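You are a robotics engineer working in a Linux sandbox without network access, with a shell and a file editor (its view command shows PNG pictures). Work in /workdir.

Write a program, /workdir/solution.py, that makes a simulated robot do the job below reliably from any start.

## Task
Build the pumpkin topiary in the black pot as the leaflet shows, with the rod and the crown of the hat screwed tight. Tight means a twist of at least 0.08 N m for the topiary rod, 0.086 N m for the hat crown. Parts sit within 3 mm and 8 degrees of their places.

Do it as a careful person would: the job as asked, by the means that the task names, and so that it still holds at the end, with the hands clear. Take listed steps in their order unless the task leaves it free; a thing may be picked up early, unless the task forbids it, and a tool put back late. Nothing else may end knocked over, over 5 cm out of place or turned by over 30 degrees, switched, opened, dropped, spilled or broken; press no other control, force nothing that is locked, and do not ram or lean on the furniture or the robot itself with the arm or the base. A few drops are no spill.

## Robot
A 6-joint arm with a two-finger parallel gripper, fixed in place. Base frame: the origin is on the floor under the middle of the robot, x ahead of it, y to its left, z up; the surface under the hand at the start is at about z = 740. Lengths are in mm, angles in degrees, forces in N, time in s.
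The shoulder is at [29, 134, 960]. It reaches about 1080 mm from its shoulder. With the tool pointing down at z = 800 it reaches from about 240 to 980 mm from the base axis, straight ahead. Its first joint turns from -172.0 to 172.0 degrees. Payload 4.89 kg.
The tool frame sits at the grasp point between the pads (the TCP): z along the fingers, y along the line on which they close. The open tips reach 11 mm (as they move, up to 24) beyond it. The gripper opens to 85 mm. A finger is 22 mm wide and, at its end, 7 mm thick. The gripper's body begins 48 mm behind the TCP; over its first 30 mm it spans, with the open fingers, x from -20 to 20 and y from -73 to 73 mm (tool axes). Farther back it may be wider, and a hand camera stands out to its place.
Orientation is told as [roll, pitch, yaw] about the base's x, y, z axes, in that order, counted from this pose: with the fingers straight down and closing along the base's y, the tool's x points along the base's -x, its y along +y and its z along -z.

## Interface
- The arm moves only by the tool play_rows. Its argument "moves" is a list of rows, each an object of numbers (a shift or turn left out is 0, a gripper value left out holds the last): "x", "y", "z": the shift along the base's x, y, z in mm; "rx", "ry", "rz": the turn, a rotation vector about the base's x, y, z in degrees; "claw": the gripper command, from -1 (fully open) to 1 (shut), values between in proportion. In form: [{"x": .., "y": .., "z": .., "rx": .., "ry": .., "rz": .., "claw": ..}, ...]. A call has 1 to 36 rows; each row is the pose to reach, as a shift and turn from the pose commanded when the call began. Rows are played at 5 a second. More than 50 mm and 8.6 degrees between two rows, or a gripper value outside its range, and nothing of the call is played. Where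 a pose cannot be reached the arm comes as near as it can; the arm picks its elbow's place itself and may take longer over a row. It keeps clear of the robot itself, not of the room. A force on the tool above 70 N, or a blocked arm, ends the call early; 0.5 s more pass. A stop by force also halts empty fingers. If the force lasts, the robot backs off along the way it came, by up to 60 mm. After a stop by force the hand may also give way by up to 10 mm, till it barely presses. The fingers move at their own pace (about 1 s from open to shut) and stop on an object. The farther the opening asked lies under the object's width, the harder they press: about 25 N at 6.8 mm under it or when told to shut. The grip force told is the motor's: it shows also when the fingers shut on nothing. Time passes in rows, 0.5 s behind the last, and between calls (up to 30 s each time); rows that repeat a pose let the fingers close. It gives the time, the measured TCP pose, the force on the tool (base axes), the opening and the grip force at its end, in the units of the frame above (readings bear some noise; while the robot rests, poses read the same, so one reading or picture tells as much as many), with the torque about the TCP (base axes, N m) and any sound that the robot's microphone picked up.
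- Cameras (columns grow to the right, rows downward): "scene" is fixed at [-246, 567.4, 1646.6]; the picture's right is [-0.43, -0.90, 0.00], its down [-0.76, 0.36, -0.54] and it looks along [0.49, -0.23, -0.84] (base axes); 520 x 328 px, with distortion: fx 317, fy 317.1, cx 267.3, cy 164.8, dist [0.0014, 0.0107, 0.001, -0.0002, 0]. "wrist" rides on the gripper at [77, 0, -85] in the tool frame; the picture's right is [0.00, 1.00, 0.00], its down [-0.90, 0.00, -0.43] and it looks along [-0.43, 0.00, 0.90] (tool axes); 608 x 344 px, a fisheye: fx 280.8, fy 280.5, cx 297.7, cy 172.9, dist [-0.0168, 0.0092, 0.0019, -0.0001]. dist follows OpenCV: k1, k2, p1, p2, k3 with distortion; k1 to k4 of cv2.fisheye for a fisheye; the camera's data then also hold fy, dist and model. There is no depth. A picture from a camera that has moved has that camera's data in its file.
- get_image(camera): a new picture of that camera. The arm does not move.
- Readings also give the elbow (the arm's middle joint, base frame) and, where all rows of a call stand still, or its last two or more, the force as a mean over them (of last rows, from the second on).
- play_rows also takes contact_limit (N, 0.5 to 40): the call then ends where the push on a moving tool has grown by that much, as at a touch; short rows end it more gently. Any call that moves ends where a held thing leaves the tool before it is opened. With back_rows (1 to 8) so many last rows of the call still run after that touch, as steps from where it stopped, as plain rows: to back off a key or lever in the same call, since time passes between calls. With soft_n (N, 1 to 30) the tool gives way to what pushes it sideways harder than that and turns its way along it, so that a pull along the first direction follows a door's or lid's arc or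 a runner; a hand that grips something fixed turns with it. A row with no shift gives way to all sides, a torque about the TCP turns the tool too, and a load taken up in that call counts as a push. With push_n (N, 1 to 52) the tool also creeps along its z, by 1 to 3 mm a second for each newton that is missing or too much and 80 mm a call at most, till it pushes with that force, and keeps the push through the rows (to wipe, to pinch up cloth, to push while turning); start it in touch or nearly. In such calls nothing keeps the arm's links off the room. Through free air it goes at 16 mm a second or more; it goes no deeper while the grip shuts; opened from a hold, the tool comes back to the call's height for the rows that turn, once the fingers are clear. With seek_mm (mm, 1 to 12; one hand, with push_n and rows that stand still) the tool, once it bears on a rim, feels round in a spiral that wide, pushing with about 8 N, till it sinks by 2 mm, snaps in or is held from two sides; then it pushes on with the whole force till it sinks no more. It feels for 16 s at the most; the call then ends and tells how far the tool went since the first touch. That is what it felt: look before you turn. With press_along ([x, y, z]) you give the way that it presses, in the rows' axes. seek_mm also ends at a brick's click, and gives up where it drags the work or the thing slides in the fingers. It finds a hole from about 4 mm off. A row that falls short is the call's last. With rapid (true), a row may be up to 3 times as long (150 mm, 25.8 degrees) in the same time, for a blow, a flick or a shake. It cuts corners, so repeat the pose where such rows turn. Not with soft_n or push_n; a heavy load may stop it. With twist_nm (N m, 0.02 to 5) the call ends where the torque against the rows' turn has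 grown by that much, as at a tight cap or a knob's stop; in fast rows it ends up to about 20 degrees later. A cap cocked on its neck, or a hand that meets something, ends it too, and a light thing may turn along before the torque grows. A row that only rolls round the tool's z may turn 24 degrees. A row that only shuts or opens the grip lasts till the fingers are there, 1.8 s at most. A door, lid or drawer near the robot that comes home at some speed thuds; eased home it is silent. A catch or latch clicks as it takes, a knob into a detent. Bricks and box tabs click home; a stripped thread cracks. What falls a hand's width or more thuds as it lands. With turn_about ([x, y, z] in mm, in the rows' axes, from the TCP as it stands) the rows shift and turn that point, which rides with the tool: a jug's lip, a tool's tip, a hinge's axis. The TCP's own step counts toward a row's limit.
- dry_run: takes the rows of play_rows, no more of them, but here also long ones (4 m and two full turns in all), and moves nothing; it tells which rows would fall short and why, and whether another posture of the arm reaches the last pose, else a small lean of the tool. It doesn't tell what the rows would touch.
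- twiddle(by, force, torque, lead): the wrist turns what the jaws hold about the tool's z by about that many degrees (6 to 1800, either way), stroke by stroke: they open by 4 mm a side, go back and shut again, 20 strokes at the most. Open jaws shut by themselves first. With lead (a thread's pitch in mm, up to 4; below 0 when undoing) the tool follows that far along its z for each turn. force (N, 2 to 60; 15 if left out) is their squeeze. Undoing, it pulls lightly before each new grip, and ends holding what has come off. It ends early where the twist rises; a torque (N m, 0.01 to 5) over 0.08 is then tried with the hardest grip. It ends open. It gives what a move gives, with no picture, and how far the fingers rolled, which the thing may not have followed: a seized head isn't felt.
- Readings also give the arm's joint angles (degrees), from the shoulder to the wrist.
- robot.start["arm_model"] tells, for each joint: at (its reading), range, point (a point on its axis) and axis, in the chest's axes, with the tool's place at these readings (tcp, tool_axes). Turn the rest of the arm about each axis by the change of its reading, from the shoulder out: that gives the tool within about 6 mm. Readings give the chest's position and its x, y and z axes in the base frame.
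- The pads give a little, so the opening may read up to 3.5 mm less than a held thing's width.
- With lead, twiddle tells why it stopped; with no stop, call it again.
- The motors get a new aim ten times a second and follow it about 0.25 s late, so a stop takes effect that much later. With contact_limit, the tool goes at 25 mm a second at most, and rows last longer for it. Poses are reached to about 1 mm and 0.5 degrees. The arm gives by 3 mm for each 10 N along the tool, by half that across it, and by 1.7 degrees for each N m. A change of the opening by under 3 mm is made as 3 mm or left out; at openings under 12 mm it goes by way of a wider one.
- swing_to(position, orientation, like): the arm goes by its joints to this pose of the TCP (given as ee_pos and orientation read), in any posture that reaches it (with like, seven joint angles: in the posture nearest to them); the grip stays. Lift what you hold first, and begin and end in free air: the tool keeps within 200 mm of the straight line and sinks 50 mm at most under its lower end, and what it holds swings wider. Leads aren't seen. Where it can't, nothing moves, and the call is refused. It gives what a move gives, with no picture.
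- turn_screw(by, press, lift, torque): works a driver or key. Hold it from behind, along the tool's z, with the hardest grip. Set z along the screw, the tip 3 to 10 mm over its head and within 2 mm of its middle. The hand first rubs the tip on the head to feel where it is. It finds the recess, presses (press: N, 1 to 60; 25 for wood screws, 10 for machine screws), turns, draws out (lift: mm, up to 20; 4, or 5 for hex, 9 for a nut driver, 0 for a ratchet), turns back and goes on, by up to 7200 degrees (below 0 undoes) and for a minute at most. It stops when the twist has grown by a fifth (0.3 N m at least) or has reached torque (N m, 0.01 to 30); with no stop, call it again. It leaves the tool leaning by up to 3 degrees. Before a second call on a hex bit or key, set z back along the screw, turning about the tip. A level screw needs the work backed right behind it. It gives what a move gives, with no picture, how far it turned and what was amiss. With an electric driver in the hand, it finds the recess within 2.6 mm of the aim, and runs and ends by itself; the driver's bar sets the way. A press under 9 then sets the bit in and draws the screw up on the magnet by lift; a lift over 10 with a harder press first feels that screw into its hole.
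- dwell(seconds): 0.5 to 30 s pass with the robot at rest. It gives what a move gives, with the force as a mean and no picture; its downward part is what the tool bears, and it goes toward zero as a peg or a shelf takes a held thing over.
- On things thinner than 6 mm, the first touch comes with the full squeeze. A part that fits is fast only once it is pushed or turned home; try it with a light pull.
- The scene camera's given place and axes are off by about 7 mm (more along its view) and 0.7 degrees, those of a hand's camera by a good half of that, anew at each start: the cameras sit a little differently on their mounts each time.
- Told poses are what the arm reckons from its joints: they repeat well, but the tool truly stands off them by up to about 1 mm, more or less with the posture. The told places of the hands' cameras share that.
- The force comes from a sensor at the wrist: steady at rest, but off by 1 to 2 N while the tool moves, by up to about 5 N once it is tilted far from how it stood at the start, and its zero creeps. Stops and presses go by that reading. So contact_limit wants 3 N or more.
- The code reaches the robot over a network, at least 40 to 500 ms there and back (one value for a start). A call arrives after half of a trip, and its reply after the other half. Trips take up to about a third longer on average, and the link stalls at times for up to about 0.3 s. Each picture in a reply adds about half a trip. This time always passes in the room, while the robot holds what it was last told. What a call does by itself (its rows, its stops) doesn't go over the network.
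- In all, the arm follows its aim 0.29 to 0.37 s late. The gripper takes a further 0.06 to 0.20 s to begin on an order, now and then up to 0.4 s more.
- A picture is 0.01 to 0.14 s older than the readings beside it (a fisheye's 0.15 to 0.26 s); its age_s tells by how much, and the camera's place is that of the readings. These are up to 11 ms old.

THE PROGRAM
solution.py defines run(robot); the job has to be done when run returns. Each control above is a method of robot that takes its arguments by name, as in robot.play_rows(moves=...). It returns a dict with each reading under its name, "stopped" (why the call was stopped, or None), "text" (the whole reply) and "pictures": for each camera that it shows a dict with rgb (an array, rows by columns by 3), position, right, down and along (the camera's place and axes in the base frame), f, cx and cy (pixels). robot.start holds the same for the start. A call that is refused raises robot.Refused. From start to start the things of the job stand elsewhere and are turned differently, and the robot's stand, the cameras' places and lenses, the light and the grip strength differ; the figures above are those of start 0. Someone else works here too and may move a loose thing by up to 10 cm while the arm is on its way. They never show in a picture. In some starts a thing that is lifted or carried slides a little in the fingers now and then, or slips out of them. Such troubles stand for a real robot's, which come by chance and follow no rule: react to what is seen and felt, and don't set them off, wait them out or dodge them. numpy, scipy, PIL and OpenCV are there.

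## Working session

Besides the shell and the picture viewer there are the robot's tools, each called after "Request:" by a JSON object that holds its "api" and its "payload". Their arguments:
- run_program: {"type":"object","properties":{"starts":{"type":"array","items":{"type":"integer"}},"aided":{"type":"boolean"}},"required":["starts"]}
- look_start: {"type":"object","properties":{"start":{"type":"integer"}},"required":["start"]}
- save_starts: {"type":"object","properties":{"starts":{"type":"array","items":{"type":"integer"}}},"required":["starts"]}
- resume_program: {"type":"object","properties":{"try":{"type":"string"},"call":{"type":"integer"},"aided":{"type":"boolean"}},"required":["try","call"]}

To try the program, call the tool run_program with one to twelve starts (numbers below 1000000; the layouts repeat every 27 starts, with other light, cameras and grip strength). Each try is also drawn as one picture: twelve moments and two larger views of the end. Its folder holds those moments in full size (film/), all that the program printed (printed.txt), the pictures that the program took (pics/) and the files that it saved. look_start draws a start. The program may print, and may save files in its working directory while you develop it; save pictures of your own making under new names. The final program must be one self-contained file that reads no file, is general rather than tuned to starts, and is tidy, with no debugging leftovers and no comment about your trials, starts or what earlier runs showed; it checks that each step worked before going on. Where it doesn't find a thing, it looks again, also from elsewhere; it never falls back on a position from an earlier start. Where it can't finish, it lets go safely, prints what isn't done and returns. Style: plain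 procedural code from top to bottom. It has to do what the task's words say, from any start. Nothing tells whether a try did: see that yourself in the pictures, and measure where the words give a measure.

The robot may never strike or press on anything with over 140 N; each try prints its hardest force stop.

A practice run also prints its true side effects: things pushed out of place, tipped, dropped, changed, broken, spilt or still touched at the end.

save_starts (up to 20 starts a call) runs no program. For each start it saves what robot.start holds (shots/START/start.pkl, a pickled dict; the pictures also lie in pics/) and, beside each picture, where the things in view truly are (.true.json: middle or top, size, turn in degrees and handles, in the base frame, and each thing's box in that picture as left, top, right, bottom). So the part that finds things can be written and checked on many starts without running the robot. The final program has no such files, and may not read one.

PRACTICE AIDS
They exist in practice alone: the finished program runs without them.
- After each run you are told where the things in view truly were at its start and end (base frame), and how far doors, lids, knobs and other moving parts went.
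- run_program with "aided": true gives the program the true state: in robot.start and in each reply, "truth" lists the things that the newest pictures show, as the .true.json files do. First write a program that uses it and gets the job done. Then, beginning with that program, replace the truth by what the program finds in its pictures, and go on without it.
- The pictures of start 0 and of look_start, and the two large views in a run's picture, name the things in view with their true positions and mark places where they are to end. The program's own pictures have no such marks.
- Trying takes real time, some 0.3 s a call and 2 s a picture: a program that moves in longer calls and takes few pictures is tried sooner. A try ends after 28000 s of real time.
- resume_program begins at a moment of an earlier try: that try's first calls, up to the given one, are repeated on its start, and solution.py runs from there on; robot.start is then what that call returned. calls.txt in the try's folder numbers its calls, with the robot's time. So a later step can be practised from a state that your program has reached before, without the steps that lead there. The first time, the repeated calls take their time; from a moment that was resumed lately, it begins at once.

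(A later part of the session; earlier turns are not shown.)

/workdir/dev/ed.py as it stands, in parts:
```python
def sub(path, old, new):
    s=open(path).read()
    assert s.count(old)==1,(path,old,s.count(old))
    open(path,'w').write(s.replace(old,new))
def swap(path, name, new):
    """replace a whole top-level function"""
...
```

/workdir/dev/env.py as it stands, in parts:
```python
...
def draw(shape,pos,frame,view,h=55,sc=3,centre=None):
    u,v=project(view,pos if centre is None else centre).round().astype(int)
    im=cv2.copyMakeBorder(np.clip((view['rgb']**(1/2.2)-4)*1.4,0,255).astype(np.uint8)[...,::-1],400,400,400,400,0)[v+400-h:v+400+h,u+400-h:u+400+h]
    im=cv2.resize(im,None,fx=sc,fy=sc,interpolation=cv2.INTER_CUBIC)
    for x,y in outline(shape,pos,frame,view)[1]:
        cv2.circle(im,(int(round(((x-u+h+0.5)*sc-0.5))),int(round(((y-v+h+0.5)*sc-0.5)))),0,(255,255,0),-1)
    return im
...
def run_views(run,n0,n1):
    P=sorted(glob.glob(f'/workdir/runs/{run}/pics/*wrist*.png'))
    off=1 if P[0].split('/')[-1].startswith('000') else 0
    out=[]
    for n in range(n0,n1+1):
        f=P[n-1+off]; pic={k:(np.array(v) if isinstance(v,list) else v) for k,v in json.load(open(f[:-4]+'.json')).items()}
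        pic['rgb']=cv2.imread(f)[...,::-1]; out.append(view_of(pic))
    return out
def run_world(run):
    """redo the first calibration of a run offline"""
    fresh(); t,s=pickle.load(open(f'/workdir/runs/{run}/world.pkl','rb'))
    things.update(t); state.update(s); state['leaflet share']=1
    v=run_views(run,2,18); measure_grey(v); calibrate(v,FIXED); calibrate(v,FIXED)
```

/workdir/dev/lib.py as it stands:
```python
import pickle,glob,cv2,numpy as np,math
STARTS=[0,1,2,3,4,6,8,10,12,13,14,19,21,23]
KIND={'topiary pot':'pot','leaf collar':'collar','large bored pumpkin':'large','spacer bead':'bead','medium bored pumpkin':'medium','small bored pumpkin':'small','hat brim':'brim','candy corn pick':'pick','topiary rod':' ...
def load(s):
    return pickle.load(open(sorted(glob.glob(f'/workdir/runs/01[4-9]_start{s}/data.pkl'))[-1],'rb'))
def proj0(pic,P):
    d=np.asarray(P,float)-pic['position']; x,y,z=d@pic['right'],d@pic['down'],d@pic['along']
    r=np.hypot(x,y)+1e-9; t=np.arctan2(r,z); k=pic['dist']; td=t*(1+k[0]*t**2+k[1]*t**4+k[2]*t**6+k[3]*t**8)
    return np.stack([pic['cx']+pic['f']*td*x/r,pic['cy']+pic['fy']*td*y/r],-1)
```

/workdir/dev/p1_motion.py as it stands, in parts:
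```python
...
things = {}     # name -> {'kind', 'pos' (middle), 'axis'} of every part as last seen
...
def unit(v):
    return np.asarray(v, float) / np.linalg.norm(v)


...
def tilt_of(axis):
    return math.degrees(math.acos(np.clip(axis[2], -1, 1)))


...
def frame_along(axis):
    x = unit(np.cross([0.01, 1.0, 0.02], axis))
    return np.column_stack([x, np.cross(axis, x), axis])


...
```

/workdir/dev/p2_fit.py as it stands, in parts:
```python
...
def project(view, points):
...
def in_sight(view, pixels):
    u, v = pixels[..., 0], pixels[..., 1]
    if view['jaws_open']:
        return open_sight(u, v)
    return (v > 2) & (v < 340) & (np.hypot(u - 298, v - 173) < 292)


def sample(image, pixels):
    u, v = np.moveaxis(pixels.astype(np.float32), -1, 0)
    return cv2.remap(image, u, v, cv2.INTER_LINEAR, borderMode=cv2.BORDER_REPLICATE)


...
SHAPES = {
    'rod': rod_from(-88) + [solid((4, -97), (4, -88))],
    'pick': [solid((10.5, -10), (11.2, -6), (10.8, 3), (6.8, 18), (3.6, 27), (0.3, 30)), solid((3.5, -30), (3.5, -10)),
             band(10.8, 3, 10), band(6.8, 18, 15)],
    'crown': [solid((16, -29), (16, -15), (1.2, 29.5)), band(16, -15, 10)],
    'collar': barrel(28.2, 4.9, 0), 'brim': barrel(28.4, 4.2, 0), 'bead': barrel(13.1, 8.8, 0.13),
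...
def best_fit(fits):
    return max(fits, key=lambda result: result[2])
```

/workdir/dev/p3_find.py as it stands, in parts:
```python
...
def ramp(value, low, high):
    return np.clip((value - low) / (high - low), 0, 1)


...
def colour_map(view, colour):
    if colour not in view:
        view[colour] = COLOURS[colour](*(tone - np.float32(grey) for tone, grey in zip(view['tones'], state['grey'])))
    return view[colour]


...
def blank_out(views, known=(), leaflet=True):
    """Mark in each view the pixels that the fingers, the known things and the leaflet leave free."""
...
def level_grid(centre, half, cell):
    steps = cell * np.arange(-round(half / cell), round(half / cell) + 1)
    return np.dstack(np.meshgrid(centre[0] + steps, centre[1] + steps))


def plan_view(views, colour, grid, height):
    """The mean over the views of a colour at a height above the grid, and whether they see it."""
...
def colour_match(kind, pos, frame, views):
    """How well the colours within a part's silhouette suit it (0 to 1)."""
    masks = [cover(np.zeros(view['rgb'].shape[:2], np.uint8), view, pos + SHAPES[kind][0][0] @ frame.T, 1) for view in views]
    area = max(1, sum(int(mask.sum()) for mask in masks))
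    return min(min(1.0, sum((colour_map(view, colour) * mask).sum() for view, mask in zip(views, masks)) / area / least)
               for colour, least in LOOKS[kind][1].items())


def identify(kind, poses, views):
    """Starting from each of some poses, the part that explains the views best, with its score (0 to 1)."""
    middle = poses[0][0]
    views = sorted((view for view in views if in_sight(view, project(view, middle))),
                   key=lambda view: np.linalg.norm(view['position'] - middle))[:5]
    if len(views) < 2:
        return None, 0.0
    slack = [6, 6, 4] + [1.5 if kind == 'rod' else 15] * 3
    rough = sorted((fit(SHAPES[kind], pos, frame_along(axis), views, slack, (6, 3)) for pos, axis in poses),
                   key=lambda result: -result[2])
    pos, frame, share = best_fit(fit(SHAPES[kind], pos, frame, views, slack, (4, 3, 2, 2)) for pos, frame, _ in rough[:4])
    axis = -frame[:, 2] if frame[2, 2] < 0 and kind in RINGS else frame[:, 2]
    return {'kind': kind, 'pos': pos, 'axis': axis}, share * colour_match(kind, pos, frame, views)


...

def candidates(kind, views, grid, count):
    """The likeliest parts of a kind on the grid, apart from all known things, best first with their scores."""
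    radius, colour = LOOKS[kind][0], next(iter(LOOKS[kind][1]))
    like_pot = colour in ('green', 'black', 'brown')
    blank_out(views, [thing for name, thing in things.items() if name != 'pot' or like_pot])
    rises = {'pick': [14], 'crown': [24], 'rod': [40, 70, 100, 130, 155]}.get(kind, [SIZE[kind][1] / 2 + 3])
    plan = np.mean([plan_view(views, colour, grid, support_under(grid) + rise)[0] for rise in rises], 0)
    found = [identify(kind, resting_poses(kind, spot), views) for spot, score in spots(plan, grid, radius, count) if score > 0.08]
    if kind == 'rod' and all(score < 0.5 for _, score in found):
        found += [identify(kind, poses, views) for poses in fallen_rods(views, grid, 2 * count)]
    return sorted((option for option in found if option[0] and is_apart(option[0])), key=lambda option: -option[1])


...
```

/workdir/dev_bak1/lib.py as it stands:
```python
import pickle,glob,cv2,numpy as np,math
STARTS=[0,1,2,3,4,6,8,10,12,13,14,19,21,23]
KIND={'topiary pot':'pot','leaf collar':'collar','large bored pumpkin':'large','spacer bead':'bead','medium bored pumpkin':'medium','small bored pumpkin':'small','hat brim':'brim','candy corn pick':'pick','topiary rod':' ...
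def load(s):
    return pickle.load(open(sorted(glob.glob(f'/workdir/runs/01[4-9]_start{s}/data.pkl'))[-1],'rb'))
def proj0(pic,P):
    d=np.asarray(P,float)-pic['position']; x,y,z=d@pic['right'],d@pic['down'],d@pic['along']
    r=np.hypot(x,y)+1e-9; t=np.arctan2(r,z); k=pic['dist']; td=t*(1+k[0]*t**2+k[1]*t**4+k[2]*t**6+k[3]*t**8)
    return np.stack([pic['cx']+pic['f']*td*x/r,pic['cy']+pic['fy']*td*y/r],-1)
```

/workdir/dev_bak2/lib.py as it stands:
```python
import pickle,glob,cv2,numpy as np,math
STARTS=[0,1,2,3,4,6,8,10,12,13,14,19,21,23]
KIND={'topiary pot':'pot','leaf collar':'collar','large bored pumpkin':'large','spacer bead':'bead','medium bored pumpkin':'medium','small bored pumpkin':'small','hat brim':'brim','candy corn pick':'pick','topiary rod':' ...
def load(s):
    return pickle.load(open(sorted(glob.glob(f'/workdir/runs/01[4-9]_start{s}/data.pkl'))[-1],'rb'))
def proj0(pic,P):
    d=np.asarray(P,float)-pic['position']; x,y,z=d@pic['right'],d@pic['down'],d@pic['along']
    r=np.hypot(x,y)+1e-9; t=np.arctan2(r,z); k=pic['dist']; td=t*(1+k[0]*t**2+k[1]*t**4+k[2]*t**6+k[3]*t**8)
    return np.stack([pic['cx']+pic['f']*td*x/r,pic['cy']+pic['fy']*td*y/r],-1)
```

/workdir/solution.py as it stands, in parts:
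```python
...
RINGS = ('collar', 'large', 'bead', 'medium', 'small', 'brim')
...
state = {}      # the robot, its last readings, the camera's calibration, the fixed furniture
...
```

```bash
cd /workdir && cat dev/devhooks.py dev/build.py dev/ed.py dev/env.py dev/mock.py dev/lg.sh dev/pics.py; cat /tmp/d3.py; ls runs | tail -30
```

```text
import time as _time
_NAMES={'pot':'topiary pot','collar':'leaf collar','large':'large bored','bead':'spacer bead','medium':'medium bored','small':'small bored','brim':'hat brim','pick':'candy corn','rod':'topiary rod','crown':'hat crown','board':'board','leaflet':'leaflet'}
_dev={'n':0,'truth':{}, 't0':_time.time()}
def _fmt(x):
    if isinstance(x,np.ndarray): return '['+' '.join('%.1f'%v for v in x.ravel())+']'
    if isinstance(x,(list,tuple)): return '('+' '.join(_fmt(v) for v in x)+')'
    if isinstance(x,(float,np.floating)): return '%.2f'%x
    return str(x)
def note(*a):
    s=' '.join(['%4.0f #%d'%(state.get('reply',{}).get('time_s',0),_dev['n'])]+[_fmt(x) for x in a])
    if 'robot' in state: open('log.txt','a').write(s+'\n')
    if a[0] in ('TROUBLE','SLID') or 'robot' not in state: print(s[:90],flush=True)
def dev_shot(reply):
    _dev['n']+=1
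    T=reply.get('truth') or []
    for n in {t['name'] for t in T}:
        new=[t for t in T if t['name']==n]; old=_dev['truth'].get(n,[])
        if len(new)==1 and ('pick' in n or 'bead' in n) and old:
            new=new+sorted(old,key=lambda t:-np.linalg.norm(np.subtract(t['centre'],new[0]['centre'])))[:1]
        _dev['truth'][n]=new
def dev_true(kind,pos):
    c=[t for n,l in _dev['truth'].items() if _NAMES[kind] in n for t in l]
    return min(c,key=lambda t:np.linalg.norm(np.array(t['centre'][:2])-pos[:2])) if c else None
def dev_err(kind,pos):
    t=dev_true(kind,pos)
    if t is None: return ''
    if kind in('board','leaflet'): return 'err'+_fmt(np.r_[pos[:2]-t['centre'][:2],(pos[2]-t['yaw']+90)%180-90])
    return 'err'+_fmt(pos-t['centre'])+'t%d'%t['tilt']

def dev_screw(name):
    if not state['robot'].start.get('truth'): return ''
    T={t['name']:t for t in state['robot'].get_image(camera='scene')['truth']}
    try:
        a,b=T['topiary pot'],T['topiary rod' if name=='rod' else 'hat crown']
        return 'pot',a['centre'][:2],a['yaw'],'z',b['centre'][2],'rel',(b['yaw']-a['yaw'])%360
    except KeyError: return 'hidden'
def dev_next(kind,seat,views):
    i=[s[2] for s in STEPS].index(seat)
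    if i+1<len(STEPS):
        _,k,s=STEPS[i+1]
        pos,frame,share=fit(SHAPES[k],things['pot']['pos']+things['pot']['frame']@s,np.eye(3),views,[1,1,3,2,2,FIXED],(5,3,2,2))
        note('absent',k,share,colour_match(k,pos,frame,views))

def dev_hand(kind,pos,R):
    t=dev_true(kind,pos)
    return '' if t is None else 'true'+_fmt(R.T@(t['centre']-pos))+'t%d'%t['tilt']
def dev_dump():
    import pickle
    pickle.dump((things,{k:state[k] for k in ('boards','leaflet','table')}),open('world.pkl','wb'))

DEV_DROPS=[]
_travel=travel
def travel(p,R):
    load=state['load']
    if load and load['name'] in DEV_DROPS:
        DEV_DROPS.remove(load['name'])
        rng=np.random.default_rng(int(abs(state['p']*10).sum()))
        poses=route(state['aim'],(p,R),state['width'],load,low=True)
        k=int(rng.uniform(0,0.85)*len(poses))
        if k>8: play(poses[:k-6]); poses=poses[k-6:]; k=6
        rows=rows_for(poses[:k+4])
        for r in rows[k:]: r['claw']=max(-1,1-2*(state['width']+10)/85)
        take_readings(state['robot'].play_rows(moves=rows)); play([state['aim']]*2)
        note('DROPPED',load['name'],poses[k][0])
        set_jaws(0)
        raise Trouble('test drop')
    _travel(p,R)
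import sys
parts=['p1_motion.py','p2_fit.py','p3_find.py','p4_look.py','p5_task.py']
text=''.join(open('/workdir/dev/'+p).read() for p in parts)
if len(sys.argv)>1 and sys.argv[1]=='final':
    text=''.join(l for l in text.splitlines(True) if not l.rstrip().endswith('#DEV'))
else:
    text+=open('/workdir/dev/devhooks.py').read().replace('DEV_DROPS=[]','DEV_DROPS=%r'%sys.argv[1:])
compile(text,'solution.py','exec')
open('/workdir/solution.py','w').write(text)
print(len(text.splitlines()),'lines')
def sub(path, old, new):
    s=open(path).read()
    assert s.count(old)==1,(path,old,s.count(old))
    open(path,'w').write(s.replace(old,new))
def swap(path, name, new):
    """replace a whole top-level function"""
    import re
    s=open(path).read()
    m=re.search(r'^def %s\(.*?(?=^\S|\Z)'%name+'',s[s.index('def %s('%name):],re.S|re.M) if False else None
    i=s.index('def %s('%name)
    j=s.find('\n\n\n',i)
    j=len(s) if j<0 else j+1
    tail=s[j:]
    if not new: tail=tail[2:]
    open(path,'w').write(s[:i]+new+tail)
import sys,os,time,json
sys.path.insert(0,'/workdir/dev')
from lib import *
for part in ('p1_motion.py','p2_fit.py','p3_find.py','p4_look.py','p5_task.py','devhooks.py'):
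    exec(compile(open('/workdir/dev/'+part).read(),part,'exec'))
from mont import montage
np.set_printoptions(precision=2,suppress=True,linewidth=200)
def fresh():
    things.clear(); state.clear(); _dev['truth']={}
    state.update(claw=-1.0, load=None, table=740.0, boards=[], leaflet=None, calibrated=False, mount=(np.zeros(3), np.eye(3), 1.0), grey=np.array([0.0, 0.08, 4.9]),width=85.0, **{'leaflet share':0.0})
def draw(shape,pos,frame,view,h=55,sc=3,centre=None):
    u,v=project(view,pos if centre is None else centre).round().astype(int)
    im=cv2.copyMakeBorder(np.clip((view['rgb']**(1/2.2)-4)*1.4,0,255).astype(np.uint8)[...,::-1],400,400,400,400,0)[v+400-h:v+400+h,u+400-h:u+400+h]
    im=cv2.resize(im,None,fx=sc,fy=sc,interpolation=cv2.INTER_CUBIC)
    for x,y in outline(shape,pos,frame,view)[1]:
        cv2.circle(im,(int(round(((x-u+h+0.5)*sc-0.5))),int(round(((y-v+h+0.5)*sc-0.5)))),0,(255,255,0),-1)
    return im
import glob
def run_views(run,n0,n1):
    P=sorted(glob.glob(f'/workdir/runs/{run}/pics/*wrist*.png'))
    off=1 if P[0].split('/')[-1].startswith('000') else 0
    out=[]
    for n in range(n0,n1+1):
        f=P[n-1+off]; pic={k:(np.array(v) if isinstance(v,list) else v) for k,v in json.load(open(f[:-4]+'.json')).items()}
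        pic['rgb']=cv2.imread(f)[...,::-1]; out.append(view_of(pic))
    return out
def run_world(run):
    """redo the first calibration of a run offline"""
    fresh(); t,s=pickle.load(open(f'/workdir/runs/{run}/world.pkl','rb'))
    things.update(t); state.update(s); state['leaflet share']=1
    v=run_views(run,2,18); measure_grey(v); calibrate(v,FIXED); calibrate(v,FIXED)
"""Planner mock: no robot, ideal moves."""
exec(open('/workdir/dev/env.py').read())
import copy
LOG=[]
def note(*a): LOG.append(' '.join(_fmt(x) for x in a))
def play(poses,**limits):
    state['aim']=poses[-1]; state['p'],state['R']=poses[-1]; state['rows']=state.get('rows',0)+len(poses); return False
def set_jaws(w): state['width']=w
def take(name,grasp):
    p,R,opening,load=grasp
    travel(p+HOVER*UP,R); go(p,R)
    state['load']=dict(load,name=name,taken=R,fresh=True); state['width']=load['width']
    note('take',name,'lean',load.get('lean'),'slant %.0f'%tilt_of(-R[:,2]),'w',load['width'],opening)
    del things[name]; shift(LIFT*UP)
def locate(name):
    t=things[name]
    vs=viewpoints(t['pos'],4,[name]); n=0
    for p,R in vs:
        if route(state['aim'],(p,R),state['width'],state['load']): travel(p,R); n+=1
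    if n<3: note('few views',name,n)
    if n<2: raise Trouble('too few views')
_go=go
def go(p,R=None,step=20.0,settle=1,**limits):
    if limits and step==3: p=p+9*UP
    return _go(p,R,step,settle)
def world(run):
    fresh()
    t,s=pickle.load(open(f'/workdir/runs/{run}/world.pkl','rb'))
    things.update(t); state.update(s); state.update(blocked=[],calibrated=True)
    az=bearing(things['pot']['pos']-ARM_BASE)
    play([(np.r_[ARM_BASE[:2],1100]+600*heading(az),hand(az))])
def seat(name):
    kind=dict((s[0],s[1]) for s in STEPS)[name]
    things[name]={'kind':kind,'axis':UP,'seat':SEATS[name]}; set_topiary(things['pot']['pos'],things['pot']['frame'])
def step(name):
    fetch(name,SEATS[name]); load=state['load']
    rise,drop=way_in(load['kind'])
    p,R=carry_to(seatings(load,SEATS[name],1.0),rise+20)
    go(p); let_go(70 if load['kind'] in SCREWED else rise+30); seat(name)
    target=things['pot']['pos']+(160 if 'seat' in things.get('rod',{}) else POT_TOP)*UP; n=0
    for p,R in viewpoints(target,3,on_topiary()):
        if route(state['aim'],(p,R),state['width'],None): travel(p,R); n+=1
    if n<2: raise Trouble('too few topiary views')
if __name__=='__main__':
    for run in sys.argv[1:]:
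        world(run); LOG.clear(); t0=time.time()
        for name,kind,_ in STEPS:
            if name not in things: print(run,'missing',name); seat(name); continue
            try: step(name)
            except Trouble as e:
                print(run,name,'TROUBLE',e,LOG[-1:]); state['load']=None; state['width']=85; seat(name); shift(100*UP)
        print(run,'takes',sum(l.startswith('take') for l in LOG),[l for l in LOG if 'few' in l],'%.0fs'%(time.time()-t0))
#!/bin/bash
# lg.sh run from to
awk -v a=$2 -v b=$3 '$1>=a && $1<=b' /workdir/runs/$1/log.txt | grep -v -E "^ *[0-9]+ #[0-9]+ (small|brim|crown|bead|medium|collar|board|find_pot|large|absent|calibrate|leaflet|topiary) " | cut -c1-150
import sys,glob
sys.path.insert(0,'/workdir/dev')
from mont import montage
files=[];labs=[]
for a in sys.argv[2:]:
    run,ns=a.split(':')
    P=sorted(glob.glob(f'/workdir/runs/{run}/pics/*wrist*.png'))
    for n in ns.split(','):
        files.append(P[int(n)-1+(1 if P[0].split('/')[-1].startswith('000') else 0)]); labs.append(run+' '+n)
montage(files,'/workdir/dev/m1.png',cols=int(sys.argv[1]),labels=labs)
exec(open('/workdir/dev/env.py').read())
note=lambda *a:0
for run,n,true in (('022_start0',62,(199,411,747)),('029_start0',61,(516,441,747)),('029_start5',61,(475,288,768)),('029_start2',76,(630,378,773)),('029_start9',76,(610,317,808))):
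    run_world(run); v=run_views(run,n-9,n)
    for k in ('rod','first pick','second pick'): things.pop(k,None)
    t0=time.time(); grid=level_grid(things['pot']['pos'],620,4)
    blank_out(v,things.values())
    out=[]
    for poses in fallen_rods(v,grid,6):
        t,s=identify('rod',poses,v)
        out.append('%.2f d%.0f>%.0f t%.0f'%(s,np.linalg.norm(poses[0][0]-true),np.linalg.norm(t['pos']-true),tilt_of(t['axis'])) if t else '-')
    print(run,out,'%.0fs'%(time.time()-t0))
021_start3
021_start5
021_start8
022_start0
022_start1
022_start10
022_start2
022_start4
022_start5
022_start6
022_start7
023_start0
024_start2
025_start2
026_start2
027_start0
028_start0
029_start0
029_start2
029_start5
029_start9
030_start11
030_start12
030_start13
030_start14
030_start16
030_start17
030_start18
030_start19
031_start19
```

```bash
cd /workdir && cp -r dev dev_bak3 && python3 dev/build.py && cat > /tmp/d4.py <<'E'
exec(open('/workdir/dev/env.py').read())
note=lambda *a:0
ims=[]
def brown(v): return v['tones'][1]-0.5*v['tones'][2]
for run,n,true in (('022_start0',62,(199,411,747)),('029_start0',61,(516,441,747)),('029_start5',61,(475,288,768)),('029_start2',76,(630,378,773)),('029_start9',76,(610,317,808))):
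    run_world(run); v=run_views(run,n-9,n); first=run_views(run,2,11)
    best=min(v,key=lambda w:np.linalg.norm(project(w,np.array(true,float))-[300,110]))
    old=min(first,key=lambda o:np.linalg.norm(o['position']-best['position'])+300*np.linalg.norm(o['along']-best['along']))
    print(run,np.linalg.norm(old['position']-best['position']),np.linalg.norm(old['along']-best['along']))
    ch=brown(best)-cv2.dilate(brown(old),np.ones((5,5)))
    a=np.clip((best['rgb']**(1/2.2)-4)*1.3,0,255).astype(np.uint8)[...,::-1]
    b=cv2.cvtColor((np.clip(ch/0.4,0,1)*255).astype(np.uint8),cv2.COLOR_GRAY2BGR)
    ims.append(np.hstack([a,b])[:240])
cv2.imwrite('/workdir/dev/m1.png',np.vstack(ims))
E
python3 /tmp/d4.py
```

```text
1655 lines
022_start0 0.8306623862917157 0.0018493242008906967
029_start0 0.9797958971133316 0.007032780389006869
029_start5 4.045985664828796 0.006765352910233138
029_start2 1.0198039027185604 0.003879432948254152
029_start9 1.9949937343260125 0.006188699378706317
```

View /workdir/dev/m1.png

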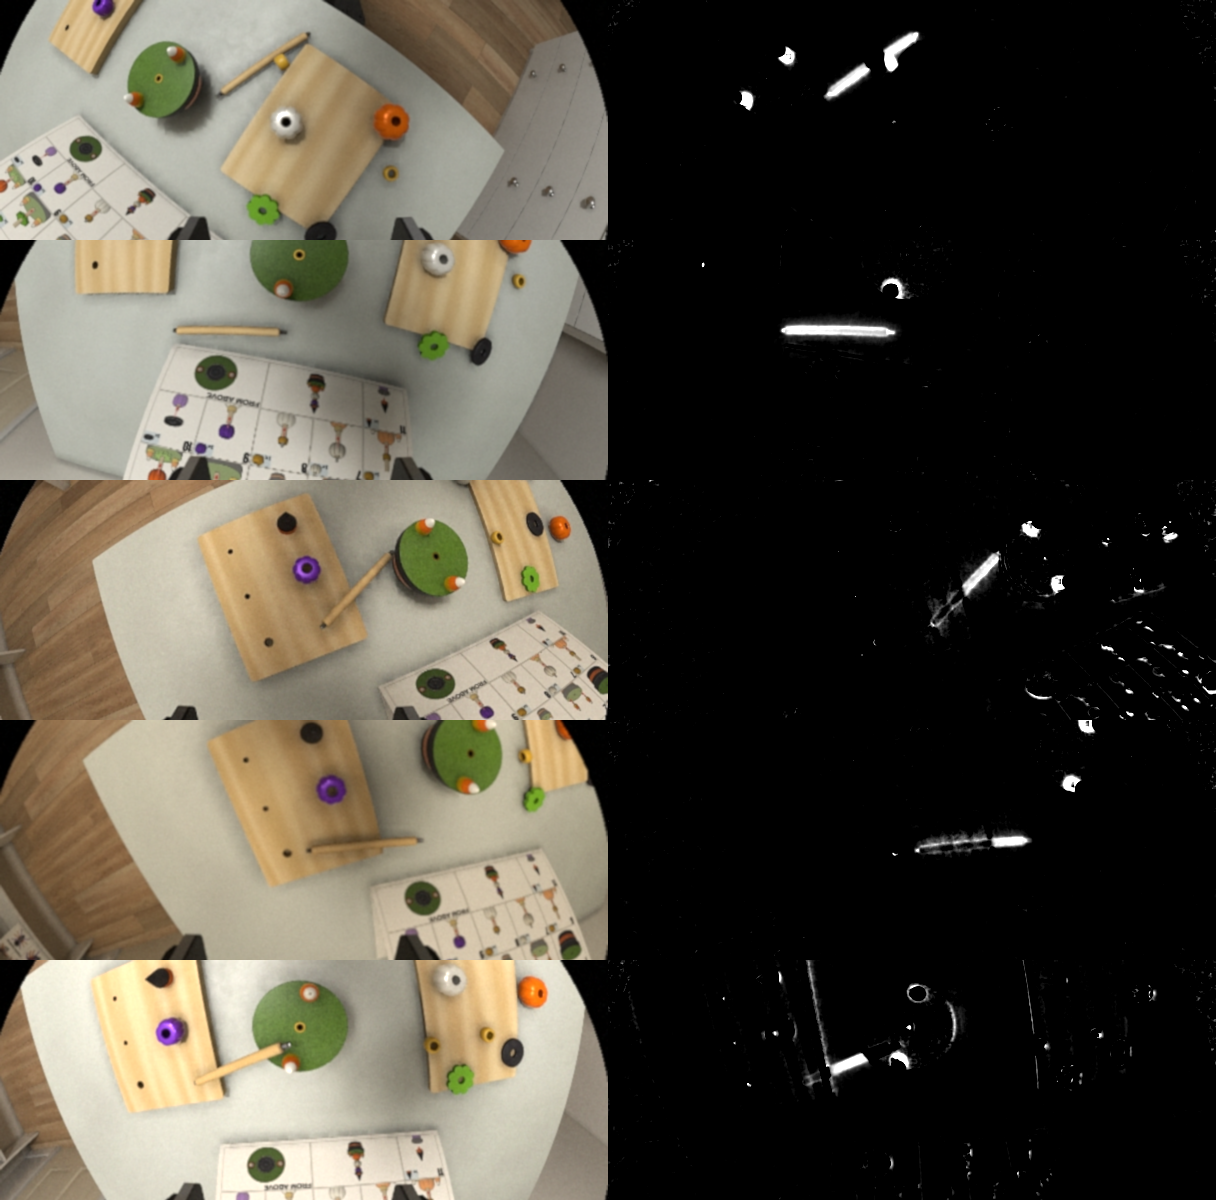

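```bash
cd /workdir && cat > /tmp/e.py <<'E'
import sys; sys.path.insert(0,'/workdir/dev')
from ed import *
P='/workdir/dev/p3_find.py'
swap(P,'fallen_rods','''def mark_changes(views):
    """Of the views that repeat one of the first survey, mark the wood-coloured pixels that have changed since."""
    repeats, near = [], np.ones((5, 5))
    for view, old in itertools.product(views, state['first survey']):
        if np.linalg.norm(view['position'] - old['position']) < 6 and view['along'] @ old['along'] > 0.999:
            change = sum(np.maximum(np.maximum(now - cv2.dilate(then, near), cv2.erode(then, near) - now), 0)
                         for now, then in zip(view['tones'], old['tones']))
            view['changed'] = ramp(change, 0.02, 0.15) * colour_map(view, 'wood')
            repeats.append(view)
    return repeats


def fallen_rods(views, grid, count):
    """The likeliest lines of new wood in the space above the grid, each as the poses that a rod along it may have."""
    views = mark_changes(views)
    if not views:
        return
    steps = np.array([grid[0, 1, 0] - grid[0, 0, 0]] * 2 + [7.0])
    corner = np.r_[grid[0, 0], state['table'] + 7]
    space = np.dstack([plan_view(views, 'changed', grid, corner[2] + steps[2] * level)[0].T for level in range(18)])
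    points = corner + steps * np.argwhere(np.ones(space.shape, bool))
    random = np.random.default_rng(0)
    for _ in range(count):
        ends = points[np.argsort(space, axis=None)[-1500:]][random.integers(1500, size=(2, 100000))]
        spans = np.linalg.norm(ends[0] - ends[1], axis=1, keepdims=True)
        axes = (ends[0] - ends[1]) / np.maximum(spans, 1)
        middles = ends[0] - random.uniform(0, 1, spans.shape) * (170 - spans) * axes + (85 - spans) * axes
        middles, axes = (rows[(spans[:, 0] > 35) & (spans[:, 0] < 170)] for rows in (middles, axes))
        if not len(middles):
            return
        cells = (middles[:, None] + np.linspace(-84, 84, 22)[:, None] * axes[:, None] - corner) / steps
        best = np.argmax(map_coordinates(space, np.moveaxis(cells, -1, 0), order=1).mean(1))
        middle, axis = middles[best], axes[best]
        yield [(middle + offset * axis, way * axis) for way in (1, -1) for offset in (0, 9, -9, 18, -18)]
        space[(np.linalg.norm(np.cross(points - middle, axis), axis=1) < 16).reshape(space.shape)] = 0
''')
E
python3 /tmp/e.py && sed -i 's/run_world(run); v=run_views(run,n-9,n)/run_world(run); v=run_views(run,n-9,n); state["first survey"]=run_views(run,2,11)/; s/fallen_rods(v,grid,6)/fallen_rods(v,grid,3)/' /tmp/d3.py && python3 /tmp/d3.py
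```

```text
022_start0 ['0.50 d2>2 t90', '0.09 d472>474 t2', '0.23 d23>23 t89'] 3s
029_start0 ['0.45 d4>2 t90', '0.45 d23>2 t89', '0.44 d44>1 t90'] 3s
029_start5 ['0.36 d26>8 t92', '0.17 d42>43 t48', '0.39 d36>11 t93'] 3s
029_start2 ['0.27 d9>7 t90', '0.26 d21>19 t91', '0.27 d29>28 t90'] 3s
029_start9 ['0.58 d25>15 t116', '0.52 d22>26 t117', '0.59 d40>15 t115'] 3s
```

```bash
cd /workdir && cat > /tmp/d3.py <<'E'
exec(open('/workdir/dev/env.py').read())
note=lambda *a:0
ims=[]
for run,n,true in (('022_start0',62,(199,411,747)),('029_start0',61,(516,441,747)),('029_start5',61,(475,288,768)),('029_start2',76,(630,378,773)),('029_start9',76,(610,317,808))):
    run_world(run); v=run_views(run,n-9,n); state["first survey"]=run_views(run,2,11)
    for k in ('rod','first pick','second pick'): things.pop(k,None)
    t0=time.time(); grid=level_grid(things['pot']['pos'],620,4)
    blank_out(v,things.values())
    out=[]
    for poses in fallen_rods(v,grid,1):
        t,s=identify('rod',poses,v)
        vs=sorted((w for w in v if in_sight(w,project(w,t['pos']))),key=lambda w:np.linalg.norm(w['position']-t['pos']))[:4]
        m=colour_match('rod',t['pos'],frame_along(t['axis']),vs)
        out.append('%.2f m%.2f d%.0f>%.0f t%.0f'%(s,m,np.linalg.norm(poses[0][0]-true),np.linalg.norm(t['pos']-true),tilt_of(t['axis'])) if t else '-')
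        print(t['pos']-true,poses[0][0]-true)
        ims.append(np.hstack([draw(SHAPES['rod'],t['pos'],frame_along(t['axis']),w,h=75,sc=2) for w in (vs*2)[:4]]))
    print(run,out,'%.0fs'%(time.time()-t0))
cv2.imwrite('/workdir/dev/m1.png',np.vstack(ims))
E
python3 /tmp/d3.py
```

```text
[ 1.56  0.18 -0.32] [-2.   -0.64 -0.  ]
022_start0 ['0.50 m1.00 d2>2 t90'] 2s
[-0.16 -0.13 -2.39] [ 2.51 -3.65 -0.  ]
029_start0 ['0.45 m0.67 d4>2 t90'] 2s
[ 5.99 -0.93 -4.79] [ 21.92  -1.04 -14.  ]
029_start5 ['0.36 m1.00 d26>8 t92'] 2s
[-4.38 -4.72  1.53] [-3.42 -8.07  2.  ]
029_start2 ['0.27 m1.00 d9>7 t90'] 2s
[12.05 -5.17 -6.39] [ 20.76  -5.92 -12.58]
029_start9 ['0.58 m1.00 d25>15 t116'] 2s
```

View /workdir/dev/m1.png

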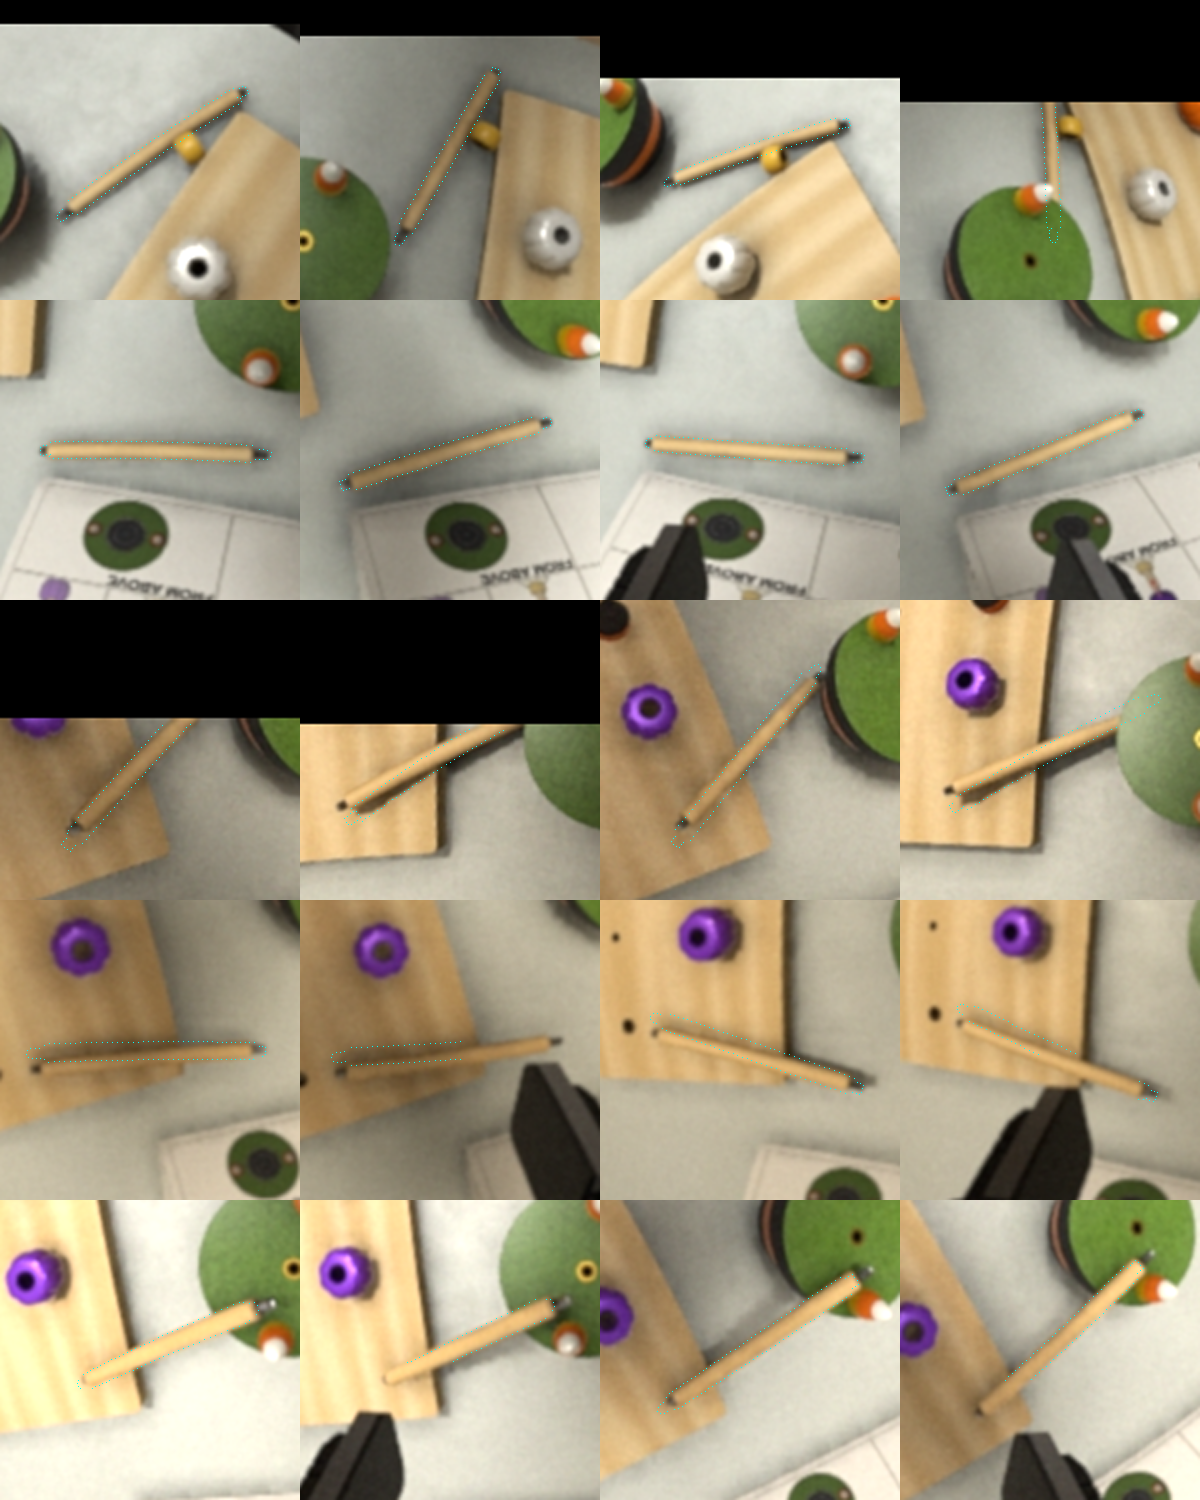

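```bash
cd /workdir && cat > /tmp/e.py <<'E'
import sys; sys.path.insert(0,'/workdir/dev')
from ed import *
P='/workdir/dev/p3_find.py'
sub(P,'''        middle, axis = middles[best], axes[best]
        yield [(middle + offset * axis, way * axis) for way in (1, -1) for offset in (0, 9, -9, 18, -18)]
        space[(np.linalg.norm(np.cross(points - middle, axis), axis=1) < 16).reshape(space.shape)] = 0
''','''        space[(np.linalg.norm(np.cross(points - middles[best], axes[best]), axis=1) < 16).reshape(space.shape)] = 0
        ends = middles[best] + [[92], [-92]] * axes[best]
        for spread in (14, 14, 8, 4, 2):
            tries = np.vstack([ends[None], ends + random.normal(0, spread, (3000, 2, 3))])
            middles, axes = tries.mean(1), tries[:, 0] - tries[:, 1]
            axes /= np.linalg.norm(axes, axis=1, keepdims=True)
            best = np.argmax(mean_along(views, 'changed', middles, axes, np.linspace(-80, 80, 17))
                             + mean_along(views, 'wood', middles, axes, np.array([-82, -74, 74, 82])) / 2
                             + mean_along(views, 'steel', middles, axes, np.array([-94, -90, 90, 94])))
            ends = middles[best] + [[92], [-92]] * axes[best]
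        yield [(middles[best], axes[best]), (middles[best], -axes[best])]
''')
sub(P,'''            repeats.append(view)
    return repeats
''','''            view['steel'] = ramp(change, 0.1, 0.5) * (1 - colour_map(view, 'wood'))
            repeats.append(view)
    return repeats


def mean_along(views, colour, middles, axes, steps):
    """The mean of a colour over the views, at some steps along each of many lines."""
    pixels = [project(view, middles[:, None] + steps[:, None] * axes[:, None]) for view in views]
    seen = np.array([sample(view['free'], at) for view, at in zip(views, pixels)])
    values = np.array([sample(colour_map(view, colour), at) for view, at in zip(views, pixels)])
    return ((seen * values).sum(0) / (seen.sum(0) + 0.3)).mean(1)
''')
E
python3 /tmp/e.py && python3 /tmp/d3.py
```

```text
[ 1.27  1.29 -8.79] [-1.08  1.65 -6.34]
022_start0 ['0.39 m1.00 d7>9 t96'] 2s
[ 0.08 -0.34 -2.42] [-0.49 -3.23  3.04]
029_start0 ['0.45 m0.67 d4>2 t90'] 2s
[ 12.86  -1.   -12.31] [12.76  1.83 -2.81]
029_start5 ['0.30 m1.00 d13>18 t117'] 2s
[-4.05 -5.13  1.14] [-4.84 -4.56  0.76]
029_start2 ['0.27 m1.00 d7>7 t91'] 2s
[20.17 -9.3  -9.66] [ 23.66  -6.91 -15.87]
029_start9 ['0.54 m1.00 d29>24 t114'] 2s
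```

View /workdir/dev/m1.png

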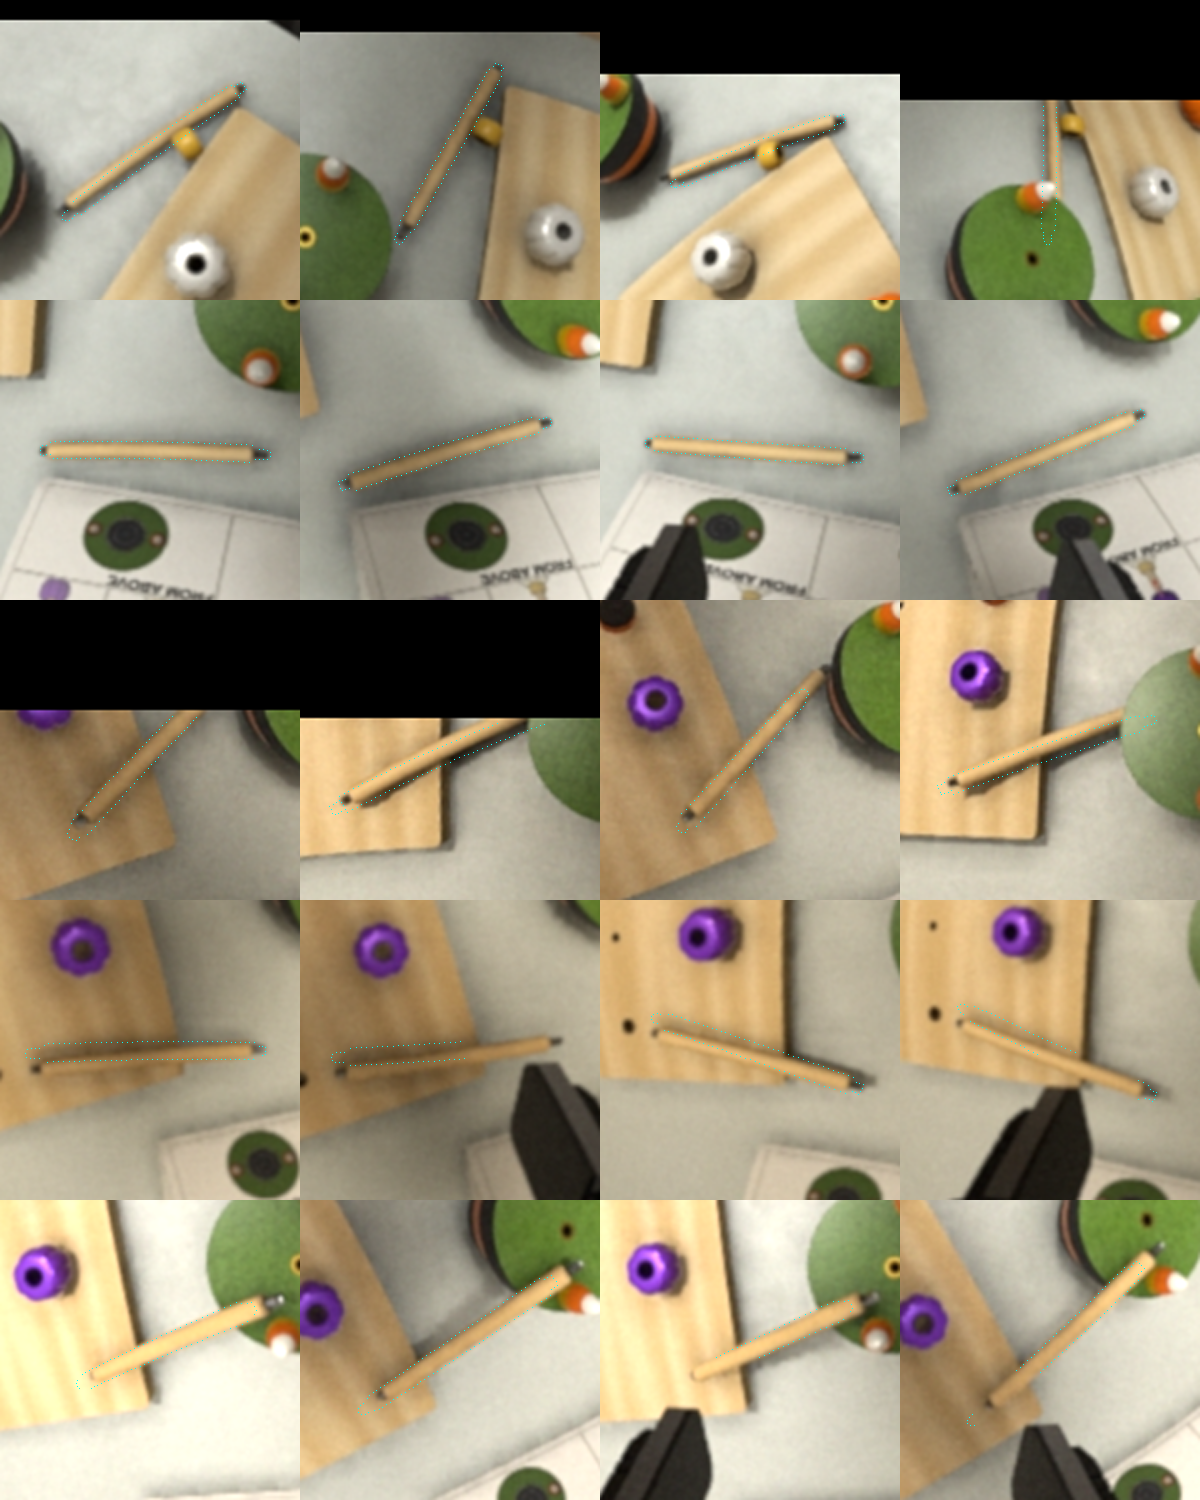

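```bash
cd /workdir && cat > /tmp/e.py <<'E'
import sys; sys.path.insert(0,'/workdir/dev')
from ed import *
P='/workdir/dev/p3_find.py'
s=open(P).read()
i=s.index("        space[(np.linalg.norm(np.cross(points - middles[best]"); j=s.index("\n\n\ndef candidates")
s=s[:i]+'''        yield [(middles[best], axes[best])]
        space[(np.linalg.norm(np.cross(points - middles[best], axes[best]), axis=1) < 16).reshape(space.shape)] = 0'''+s[j:]
open(P,'w').write(s)
swap(P,'mean_along','')
sub(P,"""            view['steel'] = ramp(change, 0.1, 0.5) * (1 - colour_map(view, 'wood'))\n""","")
sub(P,"""    axis = -frame[:, 2] if frame[2, 2] < 0 and kind in RINGS else frame[:, 2]
""","""    if kind == 'rod' and tilt_of(frame[:, 2]) > 15:
        pos, frame, share = shake_rod((pos, frame, share), views)
    axis = -frame[:, 2] if frame[2, 2] < 0 and kind in RINGS else frame[:, 2]
""")
sub(P,'''def identify(''','''def shake_rod(best, views):
    """Refit a lying rod with its ends moved at random or swapped, since its shadow and its other end look much alike."""
    random = np.random.default_rng(0)
    for spread, way in zip(np.linspace(9, 1, 120), itertools.cycle((1, -1))):
        axis = way * best[1][:, 2]
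        ends = best[0] + (random.normal(0, spread) + np.array([[92], [-92]])) * axis + random.normal(0, spread, (2, 3))
        best = best_fit([best, fit(SHAPES['rod'], ends.mean(0), frame_along(unit(ends[0] - ends[1])), views,
                                   [6, 6, 6, 4, 4, 4], (5, 3, 2, 2))])
    return best


def identify(''')
E
python3 /tmp/e.py && python3 /tmp/d3.py
```

```text
[ 1.72  0.21 -0.4 ] [-2.   -0.64 -0.  ]
022_start0 ['0.50 m1.00 d2>2 t90'] 4s
[ 0.65 -0.77 -2.66] [ 2.51 -3.65 -0.  ]
029_start0 ['0.45 m0.67 d4>3 t89'] 5s
[-4.42  2.05 -1.69] [ 21.92  -1.04 -14.  ]
029_start5 ['0.44 m1.00 d26>5 t89'] 5s
[2.4  0.83 0.68] [-3.42 -8.07  2.  ]
029_start2 ['0.46 m1.00 d9>3 t90'] 5s
[ 1.4  -0.64 -0.33] [ 20.76  -5.92 -12.58]
029_start9 ['0.62 m1.00 d25>2 t65'] 4s
```

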